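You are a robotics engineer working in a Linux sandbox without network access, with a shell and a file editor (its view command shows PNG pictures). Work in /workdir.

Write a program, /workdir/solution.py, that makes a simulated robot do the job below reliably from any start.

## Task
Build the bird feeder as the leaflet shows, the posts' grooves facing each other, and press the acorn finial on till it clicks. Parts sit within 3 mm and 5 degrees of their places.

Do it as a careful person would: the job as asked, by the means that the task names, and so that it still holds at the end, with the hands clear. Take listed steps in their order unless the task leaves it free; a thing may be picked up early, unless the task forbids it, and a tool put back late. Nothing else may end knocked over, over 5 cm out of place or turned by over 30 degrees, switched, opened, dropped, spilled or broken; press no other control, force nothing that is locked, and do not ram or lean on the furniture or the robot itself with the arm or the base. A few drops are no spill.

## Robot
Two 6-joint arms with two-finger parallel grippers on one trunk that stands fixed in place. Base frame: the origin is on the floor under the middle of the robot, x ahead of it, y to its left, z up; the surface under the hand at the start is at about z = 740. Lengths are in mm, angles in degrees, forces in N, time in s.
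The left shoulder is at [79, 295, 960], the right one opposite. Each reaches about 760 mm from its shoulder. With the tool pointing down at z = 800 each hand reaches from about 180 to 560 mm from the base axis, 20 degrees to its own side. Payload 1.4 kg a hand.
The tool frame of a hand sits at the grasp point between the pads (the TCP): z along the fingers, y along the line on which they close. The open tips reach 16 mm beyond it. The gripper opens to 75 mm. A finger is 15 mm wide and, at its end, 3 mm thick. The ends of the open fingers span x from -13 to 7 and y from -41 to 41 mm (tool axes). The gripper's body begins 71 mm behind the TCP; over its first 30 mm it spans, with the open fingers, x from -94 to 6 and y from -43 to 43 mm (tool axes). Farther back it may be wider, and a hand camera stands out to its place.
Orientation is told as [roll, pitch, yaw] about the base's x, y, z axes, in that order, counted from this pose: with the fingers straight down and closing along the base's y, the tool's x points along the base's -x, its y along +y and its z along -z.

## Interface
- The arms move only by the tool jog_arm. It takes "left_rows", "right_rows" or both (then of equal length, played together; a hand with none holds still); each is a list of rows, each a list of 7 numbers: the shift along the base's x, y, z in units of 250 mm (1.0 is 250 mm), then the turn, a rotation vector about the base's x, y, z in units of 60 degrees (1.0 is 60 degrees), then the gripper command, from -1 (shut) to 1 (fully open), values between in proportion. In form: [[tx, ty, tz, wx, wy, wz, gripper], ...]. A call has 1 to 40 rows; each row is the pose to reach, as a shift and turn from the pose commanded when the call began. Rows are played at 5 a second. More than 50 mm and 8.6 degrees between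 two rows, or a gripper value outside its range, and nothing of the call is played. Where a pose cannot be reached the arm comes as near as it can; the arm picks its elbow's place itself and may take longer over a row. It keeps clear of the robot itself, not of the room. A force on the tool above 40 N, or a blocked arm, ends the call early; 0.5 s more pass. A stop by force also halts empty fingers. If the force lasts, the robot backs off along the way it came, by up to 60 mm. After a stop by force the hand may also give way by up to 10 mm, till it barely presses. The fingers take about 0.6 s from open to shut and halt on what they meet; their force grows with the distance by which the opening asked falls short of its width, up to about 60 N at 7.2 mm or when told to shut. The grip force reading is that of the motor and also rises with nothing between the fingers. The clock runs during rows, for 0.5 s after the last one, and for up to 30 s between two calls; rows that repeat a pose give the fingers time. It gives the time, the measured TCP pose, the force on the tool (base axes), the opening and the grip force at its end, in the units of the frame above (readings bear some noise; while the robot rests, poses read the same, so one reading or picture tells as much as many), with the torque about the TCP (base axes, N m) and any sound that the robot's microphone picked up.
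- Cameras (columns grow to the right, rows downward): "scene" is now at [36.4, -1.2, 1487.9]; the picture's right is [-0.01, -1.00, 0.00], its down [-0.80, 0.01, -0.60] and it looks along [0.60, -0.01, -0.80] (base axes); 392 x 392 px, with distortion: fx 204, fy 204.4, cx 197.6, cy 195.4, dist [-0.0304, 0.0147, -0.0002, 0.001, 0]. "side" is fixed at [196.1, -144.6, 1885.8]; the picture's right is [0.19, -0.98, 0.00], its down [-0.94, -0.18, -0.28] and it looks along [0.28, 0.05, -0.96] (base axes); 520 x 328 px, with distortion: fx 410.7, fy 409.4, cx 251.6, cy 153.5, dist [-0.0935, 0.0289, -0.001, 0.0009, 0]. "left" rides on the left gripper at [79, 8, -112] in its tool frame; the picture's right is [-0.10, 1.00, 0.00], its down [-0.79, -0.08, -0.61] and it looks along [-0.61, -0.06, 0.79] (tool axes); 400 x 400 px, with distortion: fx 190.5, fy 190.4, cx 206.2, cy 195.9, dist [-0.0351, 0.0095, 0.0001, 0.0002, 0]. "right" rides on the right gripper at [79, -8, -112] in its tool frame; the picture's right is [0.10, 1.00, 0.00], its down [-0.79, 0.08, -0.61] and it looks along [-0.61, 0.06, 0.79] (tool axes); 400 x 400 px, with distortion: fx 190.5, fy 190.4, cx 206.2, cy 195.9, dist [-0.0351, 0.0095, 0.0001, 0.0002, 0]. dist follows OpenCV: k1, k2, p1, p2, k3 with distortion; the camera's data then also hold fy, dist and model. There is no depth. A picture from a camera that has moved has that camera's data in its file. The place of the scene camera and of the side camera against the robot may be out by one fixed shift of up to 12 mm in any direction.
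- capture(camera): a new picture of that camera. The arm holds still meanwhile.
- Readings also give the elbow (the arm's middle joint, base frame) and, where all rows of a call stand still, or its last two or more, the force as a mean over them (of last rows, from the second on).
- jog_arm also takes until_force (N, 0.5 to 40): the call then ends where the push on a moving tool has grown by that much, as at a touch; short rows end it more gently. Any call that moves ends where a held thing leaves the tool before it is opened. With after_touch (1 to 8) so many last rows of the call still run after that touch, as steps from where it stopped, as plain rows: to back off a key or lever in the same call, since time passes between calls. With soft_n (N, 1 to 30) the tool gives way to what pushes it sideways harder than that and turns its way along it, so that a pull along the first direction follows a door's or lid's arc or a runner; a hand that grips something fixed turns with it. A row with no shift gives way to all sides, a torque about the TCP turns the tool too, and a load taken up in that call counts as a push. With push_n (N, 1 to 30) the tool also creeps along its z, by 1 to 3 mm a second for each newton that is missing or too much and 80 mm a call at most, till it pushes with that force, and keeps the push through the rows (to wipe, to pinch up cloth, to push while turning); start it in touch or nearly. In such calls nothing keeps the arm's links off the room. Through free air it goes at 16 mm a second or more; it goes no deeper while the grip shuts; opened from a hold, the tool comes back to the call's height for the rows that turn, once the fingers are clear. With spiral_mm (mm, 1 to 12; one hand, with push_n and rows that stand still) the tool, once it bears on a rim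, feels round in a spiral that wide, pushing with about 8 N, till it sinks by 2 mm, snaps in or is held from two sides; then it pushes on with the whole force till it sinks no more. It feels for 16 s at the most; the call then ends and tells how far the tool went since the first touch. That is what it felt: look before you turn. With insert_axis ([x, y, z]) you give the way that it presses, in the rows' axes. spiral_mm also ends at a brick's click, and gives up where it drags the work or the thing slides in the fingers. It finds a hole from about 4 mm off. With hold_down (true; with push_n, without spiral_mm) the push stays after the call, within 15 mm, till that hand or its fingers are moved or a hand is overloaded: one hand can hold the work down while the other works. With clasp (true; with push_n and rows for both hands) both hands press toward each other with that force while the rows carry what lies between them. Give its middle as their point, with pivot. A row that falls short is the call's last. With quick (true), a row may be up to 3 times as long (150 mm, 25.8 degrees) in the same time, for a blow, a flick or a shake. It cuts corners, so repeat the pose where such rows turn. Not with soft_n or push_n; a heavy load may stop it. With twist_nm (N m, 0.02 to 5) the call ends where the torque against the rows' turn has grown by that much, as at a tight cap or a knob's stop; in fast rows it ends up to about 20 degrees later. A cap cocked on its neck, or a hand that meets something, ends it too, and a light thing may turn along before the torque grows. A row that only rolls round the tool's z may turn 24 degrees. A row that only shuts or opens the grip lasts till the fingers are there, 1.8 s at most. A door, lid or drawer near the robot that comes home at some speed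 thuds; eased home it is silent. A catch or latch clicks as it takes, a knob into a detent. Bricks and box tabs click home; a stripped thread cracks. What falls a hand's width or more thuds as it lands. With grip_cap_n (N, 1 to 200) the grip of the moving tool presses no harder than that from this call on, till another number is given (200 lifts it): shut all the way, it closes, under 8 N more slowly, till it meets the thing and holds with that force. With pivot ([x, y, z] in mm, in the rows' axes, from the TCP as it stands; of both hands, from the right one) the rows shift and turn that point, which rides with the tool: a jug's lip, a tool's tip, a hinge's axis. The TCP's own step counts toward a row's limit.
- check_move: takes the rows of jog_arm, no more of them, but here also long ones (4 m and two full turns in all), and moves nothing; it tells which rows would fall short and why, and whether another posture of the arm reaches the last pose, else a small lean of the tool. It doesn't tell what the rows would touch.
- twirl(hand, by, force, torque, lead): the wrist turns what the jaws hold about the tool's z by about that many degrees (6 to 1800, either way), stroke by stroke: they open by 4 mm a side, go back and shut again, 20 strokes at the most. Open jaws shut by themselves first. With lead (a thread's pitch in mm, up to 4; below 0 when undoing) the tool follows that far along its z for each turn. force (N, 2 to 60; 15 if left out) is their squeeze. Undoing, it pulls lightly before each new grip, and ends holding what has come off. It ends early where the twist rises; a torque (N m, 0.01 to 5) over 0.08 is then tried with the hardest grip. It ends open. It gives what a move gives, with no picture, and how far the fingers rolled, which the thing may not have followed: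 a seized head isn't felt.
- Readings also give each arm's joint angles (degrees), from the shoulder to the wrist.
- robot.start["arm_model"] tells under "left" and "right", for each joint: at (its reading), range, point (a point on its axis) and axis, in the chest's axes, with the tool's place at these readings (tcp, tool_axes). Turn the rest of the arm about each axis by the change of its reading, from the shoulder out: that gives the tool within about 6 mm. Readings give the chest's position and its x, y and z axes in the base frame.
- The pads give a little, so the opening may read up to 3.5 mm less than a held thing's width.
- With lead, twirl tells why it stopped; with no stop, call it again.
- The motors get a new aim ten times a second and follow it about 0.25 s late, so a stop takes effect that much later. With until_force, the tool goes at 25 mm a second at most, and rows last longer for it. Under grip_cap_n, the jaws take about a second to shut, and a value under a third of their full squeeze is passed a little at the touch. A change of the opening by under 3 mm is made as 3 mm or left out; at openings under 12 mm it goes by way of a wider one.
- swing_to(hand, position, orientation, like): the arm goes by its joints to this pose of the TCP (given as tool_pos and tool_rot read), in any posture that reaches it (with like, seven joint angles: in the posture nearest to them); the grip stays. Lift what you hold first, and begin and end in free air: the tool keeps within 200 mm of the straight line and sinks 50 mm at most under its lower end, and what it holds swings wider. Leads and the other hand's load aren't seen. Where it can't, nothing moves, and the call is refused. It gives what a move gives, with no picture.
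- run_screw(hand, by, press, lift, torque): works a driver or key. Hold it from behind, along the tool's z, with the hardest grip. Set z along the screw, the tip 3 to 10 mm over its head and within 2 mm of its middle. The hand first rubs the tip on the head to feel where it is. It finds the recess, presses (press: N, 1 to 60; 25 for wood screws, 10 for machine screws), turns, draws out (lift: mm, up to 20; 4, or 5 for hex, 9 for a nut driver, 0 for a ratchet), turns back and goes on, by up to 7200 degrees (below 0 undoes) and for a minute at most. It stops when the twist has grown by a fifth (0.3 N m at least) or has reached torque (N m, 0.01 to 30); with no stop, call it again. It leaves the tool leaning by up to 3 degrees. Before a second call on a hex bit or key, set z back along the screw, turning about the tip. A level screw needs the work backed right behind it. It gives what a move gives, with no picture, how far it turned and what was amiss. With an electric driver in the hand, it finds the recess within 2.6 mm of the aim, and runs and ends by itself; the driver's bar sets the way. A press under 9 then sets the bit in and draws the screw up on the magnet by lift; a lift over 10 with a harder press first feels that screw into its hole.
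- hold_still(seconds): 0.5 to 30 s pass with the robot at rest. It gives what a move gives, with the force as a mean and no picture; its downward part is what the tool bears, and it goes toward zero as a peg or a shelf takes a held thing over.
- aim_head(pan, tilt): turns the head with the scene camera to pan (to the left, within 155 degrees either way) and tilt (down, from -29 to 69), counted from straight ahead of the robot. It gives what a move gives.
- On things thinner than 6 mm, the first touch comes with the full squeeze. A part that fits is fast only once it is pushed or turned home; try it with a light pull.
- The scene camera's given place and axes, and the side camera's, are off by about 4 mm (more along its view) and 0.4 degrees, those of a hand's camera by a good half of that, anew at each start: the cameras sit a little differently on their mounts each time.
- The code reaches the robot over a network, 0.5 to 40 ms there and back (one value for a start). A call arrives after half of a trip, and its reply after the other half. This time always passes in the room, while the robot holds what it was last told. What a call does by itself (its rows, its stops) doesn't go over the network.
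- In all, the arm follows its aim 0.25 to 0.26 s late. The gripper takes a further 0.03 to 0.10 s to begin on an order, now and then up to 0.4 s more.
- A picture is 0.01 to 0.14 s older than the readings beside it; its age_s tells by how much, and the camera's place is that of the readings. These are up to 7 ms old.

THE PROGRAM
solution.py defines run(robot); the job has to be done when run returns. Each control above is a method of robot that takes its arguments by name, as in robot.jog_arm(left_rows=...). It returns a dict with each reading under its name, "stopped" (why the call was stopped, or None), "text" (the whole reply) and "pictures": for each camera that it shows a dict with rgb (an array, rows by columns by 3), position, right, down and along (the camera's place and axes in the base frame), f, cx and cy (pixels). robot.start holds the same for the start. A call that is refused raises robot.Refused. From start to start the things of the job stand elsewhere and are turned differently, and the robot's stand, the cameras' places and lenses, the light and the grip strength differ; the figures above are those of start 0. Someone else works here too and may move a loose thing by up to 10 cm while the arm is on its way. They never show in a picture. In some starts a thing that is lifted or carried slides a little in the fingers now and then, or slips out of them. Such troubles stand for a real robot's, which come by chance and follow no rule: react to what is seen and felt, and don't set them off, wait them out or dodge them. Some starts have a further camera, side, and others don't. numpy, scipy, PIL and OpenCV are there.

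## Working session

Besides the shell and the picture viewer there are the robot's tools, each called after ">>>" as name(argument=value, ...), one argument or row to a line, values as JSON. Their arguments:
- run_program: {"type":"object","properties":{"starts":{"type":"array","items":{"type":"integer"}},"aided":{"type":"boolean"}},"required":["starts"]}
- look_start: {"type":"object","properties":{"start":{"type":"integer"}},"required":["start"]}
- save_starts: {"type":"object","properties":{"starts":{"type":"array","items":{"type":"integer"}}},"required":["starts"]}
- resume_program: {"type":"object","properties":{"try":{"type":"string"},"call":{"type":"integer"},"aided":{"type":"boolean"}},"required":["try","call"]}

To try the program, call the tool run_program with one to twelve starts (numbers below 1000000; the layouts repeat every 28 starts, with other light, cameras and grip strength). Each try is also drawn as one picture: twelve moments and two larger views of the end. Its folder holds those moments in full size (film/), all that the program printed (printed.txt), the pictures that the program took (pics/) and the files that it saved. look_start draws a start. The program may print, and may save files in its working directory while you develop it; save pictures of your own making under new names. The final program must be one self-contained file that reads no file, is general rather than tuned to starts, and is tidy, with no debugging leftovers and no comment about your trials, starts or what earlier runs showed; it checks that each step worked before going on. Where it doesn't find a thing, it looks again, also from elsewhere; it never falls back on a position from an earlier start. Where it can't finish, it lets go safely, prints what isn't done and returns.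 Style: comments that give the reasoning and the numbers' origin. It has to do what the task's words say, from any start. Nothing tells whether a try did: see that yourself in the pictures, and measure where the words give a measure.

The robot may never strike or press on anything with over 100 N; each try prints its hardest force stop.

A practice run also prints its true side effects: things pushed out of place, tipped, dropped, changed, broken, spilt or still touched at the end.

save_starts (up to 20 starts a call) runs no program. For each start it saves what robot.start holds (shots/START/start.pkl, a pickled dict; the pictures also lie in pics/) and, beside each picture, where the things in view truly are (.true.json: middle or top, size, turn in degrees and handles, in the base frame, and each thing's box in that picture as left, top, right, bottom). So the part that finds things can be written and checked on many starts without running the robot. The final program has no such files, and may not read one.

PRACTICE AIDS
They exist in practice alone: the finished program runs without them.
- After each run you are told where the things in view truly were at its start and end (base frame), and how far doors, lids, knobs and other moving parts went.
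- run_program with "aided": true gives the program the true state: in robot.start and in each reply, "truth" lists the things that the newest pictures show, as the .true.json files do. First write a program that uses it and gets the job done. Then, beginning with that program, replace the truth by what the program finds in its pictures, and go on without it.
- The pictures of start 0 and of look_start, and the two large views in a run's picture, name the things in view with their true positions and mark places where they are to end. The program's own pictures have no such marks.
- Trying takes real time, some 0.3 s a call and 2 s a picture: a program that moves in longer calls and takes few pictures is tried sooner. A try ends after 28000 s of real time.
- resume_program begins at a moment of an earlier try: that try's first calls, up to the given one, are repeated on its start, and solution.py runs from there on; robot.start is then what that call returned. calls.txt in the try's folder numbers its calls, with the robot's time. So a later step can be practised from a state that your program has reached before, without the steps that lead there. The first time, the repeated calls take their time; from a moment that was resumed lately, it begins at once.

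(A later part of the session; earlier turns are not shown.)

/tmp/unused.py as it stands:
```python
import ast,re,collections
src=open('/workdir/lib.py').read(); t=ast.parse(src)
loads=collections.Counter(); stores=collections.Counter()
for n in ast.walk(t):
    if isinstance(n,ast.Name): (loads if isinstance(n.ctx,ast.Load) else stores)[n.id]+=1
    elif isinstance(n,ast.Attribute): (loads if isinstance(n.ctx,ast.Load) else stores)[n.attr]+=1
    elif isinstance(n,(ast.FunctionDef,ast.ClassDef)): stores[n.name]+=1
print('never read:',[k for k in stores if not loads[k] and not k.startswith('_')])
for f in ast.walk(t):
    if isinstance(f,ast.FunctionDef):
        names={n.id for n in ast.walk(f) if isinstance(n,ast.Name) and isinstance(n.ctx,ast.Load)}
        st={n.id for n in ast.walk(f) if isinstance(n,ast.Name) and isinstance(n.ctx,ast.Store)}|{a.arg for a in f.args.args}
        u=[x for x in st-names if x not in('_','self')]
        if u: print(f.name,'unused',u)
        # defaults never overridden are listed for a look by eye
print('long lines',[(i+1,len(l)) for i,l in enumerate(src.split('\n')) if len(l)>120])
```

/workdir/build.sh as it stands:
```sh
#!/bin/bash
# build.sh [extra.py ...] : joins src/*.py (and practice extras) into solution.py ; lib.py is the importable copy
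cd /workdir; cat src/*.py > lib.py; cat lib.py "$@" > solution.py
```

>>> run_program(
  starts=[180,181,182,183,184,185,186,187,188,189,190,191],
)

```text
start 180: the program ran to its end; ended at 736 s after 355 calls; force stops 0; side effects: none; picture: runs/050_start180/film.png
truly, at the start (base frame, mm): feeder base middle [427.0, -13.0, 758.0], turned 171.0 degrees; seed cone middle [456.0, -168.0, 758.0], turned 56.0 degrees; grooved post middle [626.0, 323.0, 813.0], turned -100.0 degrees; grooved post middle [615.0, 264.0, 813.0], turned -100.0 degrees; grooved post middle [605.0, 205.0, 813.0], turned -100.0 degrees; grooved post middle [594.0, 146.0, 813.0], turned -100.0 degrees; port wall middle [435.0, 323.0, 797.0], turned 5.0 degrees; window pane middle [445.0, 203.0, 797.0], turned 5.0 degrees; port wall middle [440.0, 263.0, 797.0], turned 5.0 degrees; window pane middle [449.0, 144.0, 797.0], turned 5.0 degrees; top frame middle [370.0, -383.0, 746.0], turned 171.0 degrees; feeder roof middle [551.0, -382.0, 787.0], turned -1.0 degrees; round cupola roof middle [643.0, -74.0, 749.0], turned -99.0 degrees; acorn finial middle [413.0, -249.0, 752.0], turned 169.0 degrees; panel rack middle [442.0, 233.0, 754.0], turned -85.0 degrees; post rack middle [610.0, 234.0, 753.0], turned -100.0 degrees
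truly, at the end (base frame, mm): feeder base middle [427.0, -13.0, 758.0], turned 171.0 degrees; seed cone middle [426.0, -14.0, 782.0], turned 65.0 degrees; grooved post middle [385.0, 45.0, 811.0], turned -100.0 degrees; grooved post middle [369.0, -54.0, 811.0], turned -9.0 degrees; grooved post middle [484.0, 28.0, 811.0], turned 171.0 degrees; grooved post middle [468.0, -70.0, 811.0], turned 80.0 degrees; port wall middle [475.0, -22.0, 813.0], turned -100.0 degrees; window pane middle [434.0, 36.0, 813.0], turned -9.0 degrees; port wall middle [377.0, -6.0, 813.0], turned -99.0 degrees; window pane middle [418.0, -62.0, 813.0], turned -9.0 degrees; top frame middle [426.0, -14.0, 870.0], turned 171.0 degrees; feeder roof middle [426.0, -14.0, 915.0], turned 80.0 degrees; round cupola roof middle [427.0, -14.0, 943.0], turned -94.0 degrees; acorn finial middle [426.0, -14.0, 970.0], turned -144.0 degrees; panel rack middle [442.0, 233.0, 754.0], turned -85.0 degrees
The feeder is built, and the acorn has clicked.
calls 355 pics 95 sim 736 real 841 cpu 53

start 181: the program ran to its end; ended at 652 s after 310 calls; force stops 0; side effects: none; picture: runs/050_start181/film.png
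truly, at the start (base frame, mm): feeder base middle [420.0, 55.0, 758.0], turned -94.0 degrees; seed cone middle [431.0, -114.0, 758.0], turned 23.0 degrees; grooved post middle [502.0, 382.0, 813.0], turned -96.0 degrees; grooved post middle [495.0, 322.0, 813.0], turned -96.0 degrees; grooved post middle [489.0, 263.0, 813.0], turned -96.0 degrees; grooved post middle [483.0, 203.0, 813.0], turned -96.0 degrees; port wall middle [363.0, 380.0, 797.0], turned 2.0 degrees; window pane middle [366.0, 260.0, 797.0], turned 2.0 degrees; port wall middle [365.0, 320.0, 797.0], turned 2.0 degrees; window pane middle [368.0, 200.0, 797.0], turned 2.0 degrees; top frame middle [291.0, -259.0, 746.0], turned 157.0 degrees; feeder roof middle [605.0, -315.0, 787.0], turned 96.0 degrees; round cupola roof middle [216.0, -61.0, 749.0], turned 63.0 degrees; acorn finial middle [236.0, 138.0, 752.0], turned -99.0 degrees; panel rack middle [366.0, 290.0, 754.0], turned -88.0 degrees; post rack middle [492.0, 292.0, 753.0], turned -96.0 degrees
truly, at the end (base frame, mm): feeder base middle [420.0, 55.0, 758.0], turned -94.0 degrees; seed cone middle [420.0, 55.0, 782.0], turned 39.0 degrees; grooved post middle [373.0, 108.0, 811.0], turned -94.0 degrees; grooved post middle [366.0, 8.0, 811.0], turned -4.0 degrees; grooved post middle [473.0, 101.0, 811.0], turned 176.0 degrees; grooved post middle [466.0, 1.0, 811.0], turned 85.0 degrees; port wall middle [370.0, 58.0, 813.0], turned -94.0 degrees; window pane middle [416.0, 6.0, 813.0], turned -4.0 degrees; top frame middle [419.0, 54.0, 870.0], turned 86.0 degrees; feeder roof middle [420.0, 54.0, 915.0], turned 176.0 degrees; round cupola roof middle [419.0, 54.0, 943.0], turned 163.0 degrees; acorn finial middle [420.0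, 54.0, 970.0], turned 143.0 degrees; panel rack middle [365.0, 290.0, 754.0], turned -88.0 degrees; post rack middle [492.0, 292.0, 753.0], turned -96.0 degrees
The feeder is built, and the acorn has clicked.
calls 310 pics 82 sim 652 real 823 cpu 46

start 182: the program ran to its end; ended at 796 s after 389 calls; force stops 0; side effects: none; picture: runs/050_start182/film.png
truly, at the start (base frame, mm): feeder base middle [492.0, -34.0, 758.0], turned 76.0 degrees; seed cone middle [657.0, -33.0, 758.0], turned 69.0 degrees; grooved post middle [537.0, 362.0, 813.0], turned -90.0 degrees; grooved post middle [538.0, 302.0, 813.0], turned -90.0 degrees; grooved post middle [538.0, 242.0, 813.0], turned -90.0 degrees; grooved post middle [538.0, 182.0, 813.0], turned -90.0 degrees; port wall middle [401.0, 303.0, 797.0], turned -2.0 degrees; window pane middle [398.0, 183.0, 797.0], turned -2.0 degrees; port wall middle [399.0, 243.0, 797.0], turned -2.0 degrees; window pane middle [396.0, 123.0, 797.0], turned -2.0 degrees; top frame middle [429.0, -253.0, 746.0], turned -87.0 degrees; feeder roof middle [571.0, -462.0, 787.0], turned 64.0 degrees; round cupola roof middle [321.0, -76.0, 749.0], turned 26.0 degrees; acorn finial middle [582.0, -202.0, 752.0], turned -58.0 degrees; panel rack middle [398.0, 213.0, 754.0], turned -92.0 degrees; post rack middle [538.0, 272.0, 753.0], turned -90.0 degrees
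truly, at the end (base frame, mm): feeder base middle [497.0, -33.0, 758.0], turned 117.0 degrees; seed cone middle [498.0, -33.0, 782.0], turned 105.0 degrees; grooved post middle [430.0, -11.0, 811.0], turned -62.0 degrees; grooved post middle [519.0, 35.0, 811.0], turned -152.0 degrees; grooved post middle [476.0, -100.0, 811.0], turned 27.0 degrees; grooved post middle [565.0, -54.0, 811.0], turned 117.0 degrees; port wall middle [521.0, -77.0, 813.0], turned 27.0 degrees; window pane middle [452.0, -55.0, 813.0], turned -63.0 degrees; port wall middle [474.0, 12.0, 813.0], turned 27.0 degrees; window pane middle [542.0, -9.0, 813.0], turned -62.0 degrees; top frame middle [497.0, -32.0, 870.0], turned -62.0 degrees; feeder roof middle [497.0, -32.0, 915.0], turned 118.0 degrees; round cupola roof middle [496.0, -32.0, 943.0], turned -48.0 degrees; acorn finial middle [497.0, -32.0, 970.0], turned -155.0 degrees; panel rack middle [398.0, 213.0, 754.0], turned -92.0 degrees
The feeder is built, and the acorn has clicked.
calls 389 pics 105 sim 796 real 934 cpu 60

start 183: the program ran to its end; ended at 1034 s after 490 calls; force stops 0; side effects: none; picture: runs/050_start183/film.png
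truly, at the start (base frame, mm): feeder base middle [598.0, 14.0, 758.0], turned 129.0 degrees; seed cone middle [378.0, 50.0, 758.0], turned 154.0 degrees; grooved post middle [527.0, 373.0, 813.0], turned -83.0 degrees; grooved post middle [535.0, 314.0, 813.0], turned -83.0 degrees; grooved post middle [542.0, 254.0, 813.0], turned -83.0 degrees; grooved post middle [549.0, 194.0, 813.0], turned -83.0 degrees; port wall middle [422.0, 431.0, 797.0], turned -4.0 degrees; window pane middle [414.0, 311.0, 797.0], turned -4.0 degrees; port wall middle [418.0, 371.0, 797.0], turned -4.0 degrees; window pane middle [410.0, 251.0, 797.0], turned -4.0 degrees; top frame middle [423.0, -381.0, 746.0], turned 92.0 degrees; feeder roof middle [595.0, -370.0, 787.0], turned 177.0 degrees; round cupola roof middle [514.0, -198.0, 749.0], turned -165.0 degrees; acorn finial middle [596.0, -243.0, 752.0], turned 108.0 degrees; panel rack middle [416.0, 341.0, 754.0], turned -94.0 degrees
truly, at the end (base frame, mm): feeder base middle [528.0, -11.0, 758.0], turned 116.0 degrees; seed cone middle [528.0, -11.0, 782.0], turned 113.0 degrees; grooved post middle [462.0, 13.0, 811.0], turned -64.0 degrees; grooved post middle [552.0, 56.0, 811.0], turned -154.0 degrees; grooved post middle [505.0, -78.0, 811.0], turned 26.0 degrees; grooved post middle [595.0, -35.0, 811.0], turned 115.0 degrees; port wall middle [507.0, 34.0, 813.0], turned 26.0 degrees; window pane middle [573.0, 11.0, 813.0], turned -65.0 degrees; port wall middle [551.0, -56.0, 813.0], turned 26.0 degrees; window pane middle [483.0, -32.0, 813.0], turned -65.0 degrees; top frame middle [528.0, -11.0, 870.0], turned 116.0 degrees; feeder roof middle [527.0, -11.0, 915.0], turned -154.0 degrees; round cupola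 roof middle [528.0, -11.0, 943.0], turned -178.0 degrees; acorn finial middle [527.0, -11.0, 970.0], turned -120.0 degrees; panel rack middle [416.0, 341.0, 754.0], turned -94.0 degrees
329 the frame is not where it was
415 the cupola is not where it was
The feeder is built, and the acorn has clicked.
calls 490 pics 127 sim 1034 real 1236 cpu 82

start 184: the program ran to its end; ended at 777 s after 371 calls; force stops 0; side effects: none; picture: runs/050_start184/film.png
truly, at the start (base frame, mm): feeder base middle [499.0, 26.0, 758.0], turned -73.0 degrees; seed cone middle [660.0, 130.0, 758.0], turned 72.0 degrees; grooved post middle [616.0, 441.0, 813.0], turned -86.0 degrees; grooved post middle [620.0, 381.0, 813.0], turned -86.0 degrees; grooved post middle [625.0, 321.0, 813.0], turned -86.0 degrees; grooved post middle [629.0, 261.0, 813.0], turned -86.0 degrees; port wall middle [480.0, 452.0, 797.0], turned -5.0 degrees; window pane middle [469.0, 333.0, 797.0], turned -5.0 degrees; port wall middle [474.0, 392.0, 797.0], turned -5.0 degrees; window pane middle [463.0, 273.0, 797.0], turned -5.0 degrees; top frame middle [389.0, -362.0, 746.0], turned 97.0 degrees; feeder roof middle [675.0, -320.0, 787.0], turned -6.0 degrees; round cupola roof middle [350.0, -164.0, 749.0], turned -149.0 degrees; acorn finial middle [456.0, -231.0, 752.0], turned -154.0 degrees; panel rack middle [472.0, 362.0, 754.0], turned -95.0 degrees
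truly, at the end (base frame, mm): feeder base middle [497.0, 25.0, 758.0], turned -73.0 degrees; seed cone middle [497.0, 25.0, 782.0], turned 61.0 degrees; grooved post middle [435.0, 59.0, 811.0], turned -73.0 degrees; grooved post middle [464.0, -37.0, 811.0], turned 17.0 degrees; grooved post middle [531.0, 88.0, 811.0], turned -163.0 degrees; grooved post middle [559.0, -8.0, 811.0], turned 107.0 degrees; port wall middle [512.0, -22.0, 813.0], turned 17.0 degrees; window pane middle [449.0, 12.0, 813.0], turned -73.0 degrees; port wall middle [483.0, 74.0, 813.0], turned 16.0 degrees; window pane middle [545.0, 41.0, 813.0], turned -73.0 degrees; top frame middle [497.0, 26.0, 870.0], turned 107.0 degrees; feeder roof middle [497.0, 27.0, 915.0], turned 17.0 degrees; round cupola roof middle [497.0, 27.0, 943.0], turned -116.0 degrees; acorn finial middle [497.0, 27.0, 970.0], turned -151.0 degrees; panel rack middle [471.0, 363.0, 754.0], turned -96.0 degrees
The feeder is built, and the acorn has clicked.
calls 371 pics 99 sim 777 real 916 cpu 53

start 185: the program ran to its end; ended at 875 s after 407 calls; force stops 0; side effects: none; picture: runs/050_start185/film.png
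truly, at the start (base frame, mm): feeder base middle [485.0, -4.0, 758.0], turned -90.0 degrees; seed cone middle [659.0, -206.0, 758.0], turned 84.0 degrees; grooved post middle [515.0, 389.0, 813.0], turned -77.0 degrees; grooved post middle [528.0, 331.0, 813.0], turned -77.0 degrees; grooved post middle [541.0, 272.0, 813.0], turned -77.0 degrees; grooved post middle [555.0, 214.0, 813.0], turned -77.0 degrees; port wall middle [389.0, 318.0, 797.0], turned -8.0 degrees; window pane middle [372.0, 199.0, 797.0], turned -8.0 degrees; port wall middle [380.0, 258.0, 797.0], turned -8.0 degrees; window pane middle [364.0, 139.0, 797.0], turned -8.0 degrees; top frame middle [357.0, -291.0, 746.0], turned 6.0 degrees; feeder roof middle [526.0, -368.0, 787.0], turned -87.0 degrees; round cupola roof middle [329.0, 19.0, 749.0], turned 115.0 degrees; acorn finial middle [471.0, -160.0, 752.0], turned -103.0 degrees; panel rack middle [376.0, 228.0, 754.0], turned -98.0 degrees; post rack middle [535.0, 301.0, 753.0], turned -77.0 degrees
truly, at the end (base frame, mm): feeder base middle [513.0, -11.0, 758.0], turned -63.0 degrees; seed cone middle [512.0, -10.0, 782.0], turned 150.0 degrees; grooved post middle [446.0, 12.0, 811.0], turned -63.0 degrees; grooved post middle [535.0, 57.0, 811.0], turned -153.0 degrees; grooved post middle [581.0, -33.0, 811.0], turned 117.0 degrees; grooved post middle [491.0, -78.0, 811.0], turned 26.0 degrees; port wall middle [491.0, 35.0, 813.0], turned 27.0 degrees; window pane middle [469.0, -32.0, 813.0], turned -63.0 degrees; port wall middle [537.0, -55.0, 813.0], turned 27.0 degrees; window pane middle [558.0, 13.0, 813.0], turned -63.0 degrees; top frame middle [513.0, -10.0, 870.0], turned 27.0 degrees; feeder roof middle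 [513.0, -9.0, 915.0], turned -63.0 degrees; round cupola roof middle [514.0, -9.0, 943.0], turned 58.0 degrees; acorn finial middle [513.0, -9.0, 970.0], turned -136.0 degrees; panel rack middle [376.0, 228.0, 754.0], turned -98.0 degrees
The feeder is built, and the acorn has clicked.
calls 407 pics 110 sim 875 real 1008 cpu 77

start 186: the program ran to its end; ended at 788 s after 381 calls; force stops 0; side effects: none; picture: runs/050_start186/film.png
truly, at the start (base frame, mm): feeder base middle [457.0, -24.0, 758.0], turned 113.0 degrees; seed cone middle [467.0, -255.0, 758.0], turned -96.0 degrees; grooved post middle [606.0, 338.0, 813.0], turned -89.0 degrees; grooved post middle [607.0, 278.0, 813.0], turned -89.0 degrees; grooved post middle [608.0, 218.0, 813.0], turned -89.0 degrees; grooved post middle [610.0, 158.0, 813.0], turned -89.0 degrees; port wall middle [369.0, 324.0, 797.0], turned 24.0 degrees; window pane middle [419.0, 215.0, 797.0], turned 24.0 degrees; port wall middle [394.0, 269.0, 797.0], turned 24.0 degrees; window pane middle [444.0, 160.0, 797.0], turned 24.0 degrees; top frame middle [347.0, -396.0, 746.0], turned -73.0 degrees; feeder roof middle [551.0, -436.0, 787.0], turned 78.0 degrees; round cupola roof middle [550.0, -214.0, 749.0], turned 120.0 degrees; acorn finial middle [343.0, -242.0, 752.0], turned 140.0 degrees; panel rack middle [406.0, 242.0, 754.0], turned -66.0 degrees; post rack middle [608.0, 248.0, 753.0], turned -89.0 degrees
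truly, at the end (base frame, mm): feeder base middle [457.0, -24.0, 758.0], turned 113.0 degrees; seed cone middle [456.0, -24.0, 782.0], turned -63.0 degrees; grooved post middle [391.0, 2.0, 811.0], turned -66.0 degrees; grooved post middle [483.0, 42.0, 811.0], turned -157.0 degrees; grooved post middle [430.0, -90.0, 811.0], turned 22.0 degrees; grooved post middle [522.0, -50.0, 811.0], turned 113.0 degrees; port wall middle [436.0, 22.0, 813.0], turned 23.0 degrees; window pane middle [411.0, -43.0, 813.0], turned -66.0 degrees; port wall middle [476.0, -70.0, 813.0], turned 24.0 degrees; window pane middle [503.0, -4.0, 813.0], turned -67.0 degrees; top frame middle [455.0, -24.0, 870.0], turned -67.0 degrees; feeder roof middle [455.0, -24.0, 915.0], turned 113.0 degrees; round cupola roof middle [454.0, -24.0, 943.0], turned 145.0 degrees; acorn finial middle [455.0, -24.0, 970.0], turned -141.0 degrees; panel rack middle [406.0, 242.0, 754.0], turned -66.0 degrees
The feeder is built, and the acorn has clicked.
calls 381 pics 102 sim 788 real 895 cpu 53

start 187: the program ran to its end; ended at 729 s after 354 calls; force stops 0; side effects: none; picture: runs/050_start187/film.png
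truly, at the start (base frame, mm): feeder base middle [400.0, -40.0, 758.0], turned 76.0 degrees; seed cone middle [558.0, 64.0, 758.0], turned -74.0 degrees; grooved post middle [569.0, 403.0, 813.0], turned -72.0 degrees; grooved post middle [587.0, 346.0, 813.0], turned -72.0 degrees; grooved post middle [606.0, 289.0, 813.0], turned -72.0 degrees; grooved post middle [624.0, 232.0, 813.0], turned -72.0 degrees; port wall middle [409.0, 325.0, 797.0], turned -4.0 degrees; window pane middle [400.0, 205.0, 797.0], turned -4.0 degrees; port wall middle [405.0, 265.0, 797.0], turned -4.0 degrees; window pane middle [396.0, 145.0, 797.0], turned -4.0 degrees; top frame middle [385.0, -416.0, 746.0], turned 0.0 degrees; feeder roof middle [569.0, -341.0, 787.0], turned -71.0 degrees; round cupola roof middle [610.0, -65.0, 749.0], turned 54.0 degrees; acorn finial middle [322.0, -197.0, 752.0], turned 22.0 degrees; panel rack middle [402.0, 235.0, 754.0], turned -94.0 degrees; post rack middle [596.0, 318.0, 753.0], turned -72.0 degrees
truly, at the end (base frame, mm): feeder base middle [400.0, -40.0, 758.0], turned 76.0 degrees; seed cone middle [400.0, -39.0, 782.0], turned -70.0 degrees; grooved post middle [364.0, 21.0, 811.0], turned -104.0 degrees; grooved post middle [461.0, -3.0, 811.0], turned 166.0 degrees; grooved post middle [437.0, -100.0, 811.0], turned 76.0 degrees; grooved post middle [340.0, -77.0, 811.0], turned -13.0 degrees; port wall middle [352.0, -27.0, 813.0], turned -104.0 degrees; window pane middle [413.0, 9.0, 813.0], turned -14.0 degrees; port wall middle [449.0, -51.0, 813.0], turned -104.0 degrees; window pane middle [389.0, -89.0, 813.0], turned -14.0 degrees; top frame middle [400.0, -40.0, 870.0], turned 76.0 degrees; feeder roof middle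 [401.0, -41.0, 915.0], turned -14.0 degrees; round cupola roof middle [401.0, -40.0, 943.0], turned 28.0 degrees; acorn finial middle [401.0, -41.0, 970.0], turned 153.0 degrees; panel rack middle [402.0, 235.0, 754.0], turned -94.0 degrees
The feeder is built, and the acorn has clicked.
calls 354 pics 96 sim 730 real 855 cpu 53

start 188: the program ran to its end; ended at 798 s after 375 calls; force stops 0; side effects: none; picture: runs/050_start188/film.png
truly, at the start (base frame, mm): feeder base middle [477.0, -29.0, 758.0], turned 98.0 degrees; seed cone middle [287.0, -245.0, 758.0], turned -152.0 degrees; grooved post middle [515.0, 312.0, 813.0], turned -84.0 degrees; grooved post middle [522.0, 253.0, 813.0], turned -84.0 degrees; grooved post middle [528.0, 193.0, 813.0], turned -84.0 degrees; grooved post middle [535.0, 134.0, 813.0], turned -84.0 degrees; port wall middle [296.0, 326.0, 797.0], turned 6.0 degrees; window pane middle [309.0, 207.0, 797.0], turned 6.0 degrees; port wall middle [302.0, 266.0, 797.0], turned 6.0 degrees; window pane middle [316.0, 147.0, 797.0], turned 6.0 degrees; top frame middle [427.0, -429.0, 746.0], turned 20.0 degrees; feeder roof middle [657.0, -358.0, 787.0], turned 161.0 degrees; round cupola roof middle [283.0, 21.0, 749.0], turned -167.0 degrees; acorn finial middle [456.0, -202.0, 752.0], turned -51.0 degrees; panel rack middle [306.0, 236.0, 754.0], turned -84.0 degrees; post rack middle [525.0, 223.0, 753.0], turned -84.0 degrees
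truly, at the end (base frame, mm): feeder base middle [477.0, -29.0, 758.0], turned 98.0 degrees; seed cone middle [476.0, -30.0, 782.0], turned -128.0 degrees; grooved post middle [420.0, 13.0, 811.0], turned -84.0 degrees; grooved post middle [519.0, 27.0, 811.0], turned -170.0 degrees; grooved post middle [533.0, -72.0, 811.0], turned 98.0 degrees; grooved post middle [434.0, -86.0, 811.0], turned 8.0 degrees; port wall middle [427.0, -36.0, 813.0], turned -81.0 degrees; window pane middle [469.0, 20.0, 813.0], turned 8.0 degrees; port wall middle [526.0, -21.0, 813.0], turned -82.0 degrees; window pane middle [483.0, -79.0, 813.0], turned 8.0 degrees; top frame middle [477.0, -29.0, 870.0], turned 8.0 degrees; feeder roof middle [476.0, -28.0, 915.0], turned -172.0 degrees; round cupola roof middle [475.0, -29.0, 943.0], turned 143.0 degrees; acorn finial middle [476.0, -28.0, 970.0], turned -162.0 degrees; panel rack middle [306.0, 236.0, 754.0], turned -84.0 degrees
17 the cone is not where it was
The feeder is built, and the acorn has clicked.
calls 375 pics 102 sim 798 real 946 cpu 66

start 189: the program ran to its end; ended at 784 s after 370 calls; force stops 0; side effects: none; picture: runs/050_start189/film.png
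truly, at the start (base frame, mm): feeder base middle [485.0, -59.0, 758.0], turned -102.0 degrees; seed cone middle [418.0, -286.0, 758.0], turned 120.0 degrees; grooved post middle [519.0, 332.0, 813.0], turned -92.0 degrees; grooved post middle [517.0, 272.0, 813.0], turned -92.0 degrees; grooved post middle [516.0, 212.0, 813.0], turned -92.0 degrees; grooved post middle [514.0, 152.0, 813.0], turned -92.0 degrees; port wall middle [312.0, 337.0, 797.0], turned 17.0 degrees; window pane middle [346.0, 222.0, 797.0], turned 17.0 degrees; port wall middle [329.0, 279.0, 797.0], turned 17.0 degrees; window pane middle [364.0, 164.0, 797.0], turned 17.0 degrees; top frame middle [272.0, -392.0, 746.0], turned -73.0 degrees; feeder roof middle [474.0, -482.0, 787.0], turned -2.0 degrees; round cupola roof middle [310.0, -257.0, 749.0], turned 51.0 degrees; acorn finial middle [343.0, -156.0, 752.0], turned 99.0 degrees; panel rack middle [338.0, 251.0, 754.0], turned -73.0 degrees; post rack middle [516.0, 242.0, 753.0], turned -92.0 degrees
truly, at the end (base frame, mm): feeder base middle [469.0, -30.0, 758.0], turned -75.0 degrees; seed cone middle [469.0, -30.0, 782.0], turned 176.0 degrees; grooved post middle [408.0, 5.0, 811.0], turned -75.0 degrees; grooved post middle [433.0, -92.0, 811.0], turned 14.0 degrees; grooved post middle [505.0, 31.0, 811.0], turned -165.0 degrees; grooved post middle [530.0, -66.0, 811.0], turned 105.0 degrees; port wall middle [456.0, 19.0, 813.0], turned 15.0 degrees; window pane middle [421.0, -44.0, 813.0], turned -75.0 degrees; port wall middle [482.0, -78.0, 813.0], turned 15.0 degrees; window pane middle [517.0, -18.0, 813.0], turned -75.0 degrees; top frame middle [469.0, -30.0, 870.0], turned -165.0 degrees; feeder roof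 middle [469.0, -30.0, 915.0], turned 16.0 degrees; round cupola roof middle [468.0, -31.0, 943.0], turned 151.0 degrees; acorn finial middle [469.0, -30.0, 970.0], turned -146.0 degrees; panel rack middle [338.0, 251.0, 754.0], turned -73.0 degrees
The feeder is built, and the acorn has clicked.
calls 370 pics 98 sim 784 real 983 cpu 66

start 190: the program ran to its end; ended at 981 s after 454 calls; force stops 0; side effects: none; picture: runs/050_start190/film.png
truly, at the start (base frame, mm): feeder base middle [559.0, -67.0, 758.0], turned -94.0 degrees; seed cone middle [367.0, -186.0, 758.0], turned 100.0 degrees; grooved post middle [566.0, 259.0, 813.0], turned -93.0 degrees; grooved post middle [563.0, 199.0, 813.0], turned -93.0 degrees; grooved post middle [560.0, 139.0, 813.0], turned -93.0 degrees; grooved post middle [557.0, 79.0, 813.0], turned -93.0 degrees; port wall middle [413.0, 341.0, 797.0], turned -3.0 degrees; window pane middle [407.0, 222.0, 797.0], turned -3.0 degrees; port wall middle [410.0, 282.0, 797.0], turned -3.0 degrees; window pane middle [404.0, 162.0, 797.0], turned -3.0 degrees; top frame middle [420.0, -390.0, 746.0], turned -75.0 degrees; feeder roof middle [637.0, -499.0, 787.0], turned 140.0 degrees; round cupola roof middle [457.0, -235.0, 749.0], turned 14.0 degrees; acorn finial middle [391.0, -117.0, 752.0], turned -50.0 degrees; panel rack middle [409.0, 252.0, 754.0], turned -93.0 degrees; post rack middle [561.0, 169.0, 753.0], turned -93.0 degrees
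truly, at the end (base frame, mm): feeder base middle [508.0, -119.0, 758.0], turned -136.0 degrees; seed cone middle [508.0, -118.0, 782.0], turned 62.0 degrees; grooved post middle [437.0, -117.0, 811.0], turned -47.0 degrees; grooved post middle [510.0, -48.0, 811.0], turned -137.0 degrees; grooved post middle [579.0, -121.0, 811.0], turned 134.0 degrees; grooved post middle [507.0, -190.0, 811.0], turned 44.0 degrees; port wall middle [474.0, -82.0, 813.0], turned 43.0 degrees; window pane middle [545.0, -85.0, 813.0], turned -47.0 degrees; port wall middle [543.0, -155.0, 813.0], turned 44.0 degrees; window pane middle [472.0, -153.0, 813.0], turned -47.0 degrees; top frame middle [509.0, -119.0, 870.0], turned -46.0 degrees; feeder roof middle [509.0, -120.0, 915.0], turned -136.0 degrees; round cupola roof middle [509.0, -119.0, 943.0], turned -20.0 degrees; acorn finial middle [509.0, -120.0, 970.0], turned 173.0 degrees; panel rack middle [408.0, 252.0, 754.0], turned -93.0 degrees
The feeder is built, and the acorn has clicked.
calls 454 pics 128 sim 981 real 1129 cpu 83

start 191: the program ran to its end; ended at 689 s after 333 calls; force stops 0; side effects: none; picture: runs/050_start191/film.png
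truly, at the start (base frame, mm): feeder base middle [376.0, 0.0, 758.0], turned 110.0 degrees; seed cone middle [570.0, -77.0, 758.0], turned 101.0 degrees; grooved post middle [557.0, 376.0, 813.0], turned -83.0 degrees; grooved post middle [564.0, 316.0, 813.0], turned -83.0 degrees; grooved post middle [572.0, 256.0, 813.0], turned -83.0 degrees; grooved post middle [579.0, 197.0, 813.0], turned -83.0 degrees; port wall middle [365.0, 375.0, 797.0], turned 19.0 degrees; window pane middle [405.0, 261.0, 797.0], turned 19.0 degrees; port wall middle [385.0, 318.0, 797.0], turned 19.0 degrees; window pane middle [425.0, 205.0, 797.0], turned 19.0 degrees; top frame middle [319.0, -384.0, 746.0], turned 4.0 degrees; feeder roof middle [504.0, -349.0, 787.0], turned 80.0 degrees; round cupola roof middle [538.0, 57.0, 749.0], turned 2.0 degrees; acorn finial middle [639.0, -67.0, 752.0], turned 54.0 degrees; panel rack middle [395.0, 290.0, 754.0], turned -71.0 degrees; post rack middle [568.0, 286.0, 753.0], turned -83.0 degrees
truly, at the end (base frame, mm): feeder base middle [376.0, 0.0, 758.0], turned 110.0 degrees; seed cone middle [376.0, 0.0, 782.0], turned 112.0 degrees; grooved post middle [312.0, 30.0, 811.0], turned -69.0 degrees; grooved post middle [406.0, 64.0, 811.0], turned -160.0 degrees; grooved post middle [346.0, -65.0, 811.0], turned 18.0 degrees; grooved post middle [441.0, -30.0, 811.0], turned 109.0 degrees; port wall middle [393.0, -47.0, 813.0], turned 20.0 degrees; window pane middle [330.0, -18.0, 813.0], turned -70.0 degrees; port wall middle [358.0, 47.0, 813.0], turned 19.0 degrees; window pane middle [424.0, 16.0, 813.0], turned -70.0 degrees; top frame middle [377.0, -1.0, 870.0], turned 20.0 degrees; feeder roof middle [376.0,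 -1.0, 915.0], turned 110.0 degrees; round cupola roof middle [376.0, 0.0, 943.0], turned 23.0 degrees; acorn finial middle [376.0, -1.0, 970.0], turned 156.0 degrees; panel rack middle [395.0, 290.0, 754.0], turned -71.0 degrees
The feeder is built, and the acorn has clicked.
calls 333 pics 94 sim 689 real 797 cpu 49
```

```bash
cd /workdir && ./build.sh && python3 /tmp/unused.py; wc -l solution.py; grep -n -i -E "debug|dbg|truth|trial|imwrite|\.save\(|open\(|pickle|start [0-9]+|run [0-9]+" solution.py | head -30; diff -rq src /tmp/src_050; head -60 solution.py
```

```text
never read: ['run']
long lines []
2541 solution.py
"""Builds the bird feeder in the leaflet's order: cone, posts, walls, panes, frame, roof, cupola, acorn.

The readings are out by millimetres and degrees, while the seats leave a part about 1 mm. So:
- Every part has a small 3-D model. Its edges are fitted to each picture, and one Kalman filter
  turns these fits into the poses of the parts, the cameras and the hands against each other.
- A planner chooses the hand and the grip for each part. Where no single grip serves at both ends,
  the part is put down on the way and taken anew, or the base is slid to a better place.
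- The last millimetre is left to the soft wrists: a part goes in corner first, led by its seat.
- Each grip and each seating is checked by the readings and by a new picture. A thing that is
  not where it should be is searched for, and the step is done again.
"""

import contextlib
import copy
import functools
import itertools
import math

import cv2
import numpy as np
from scipy.spatial import ConvexHull

# ---------------------------------------------------------------------------
# Geometry. Poses are 4 x 4 matrices; lengths in mm, angles in degrees.
# ---------------------------------------------------------------------------

RAD = math.pi / 180
UP = np.array([0.0, 0.0, 1.0])
CORNERS = ((1, 1), (-1, 1), (-1, -1), (1, -1))


def shift(x=0.0, y=0.0, z=0.0):
    M = np.eye(4)
    M[:3, 3] = x, y, z
    return M


def turn(axis, angle):
    i, j = {"x": (1, 2), "y": (2, 0), "z": (0, 1)}[axis]
    M = np.eye(4)
    M[i, i] = M[j, j] = math.cos(angle * RAD)
    M[j, i] = math.sin(angle * RAD)
    M[i, j] = -M[j, i]
    return M


def inverse(M):
    N = np.eye(4)
    N[:3, :3] = M[:3, :3].T
    N[:3, 3] = -M[:3, 3] @ M[:3, :3]
    return N


def carry(M, points):
    return np.asarray(points) @ M[:3, :3].T + M[:3, 3]


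def nudge(step, pivot=(0.0, 0.0, 0.0)):
    """The pose change that turns by step[3:] about pivot and shifts by step[:3]."""
    M = np.eye(4)
```

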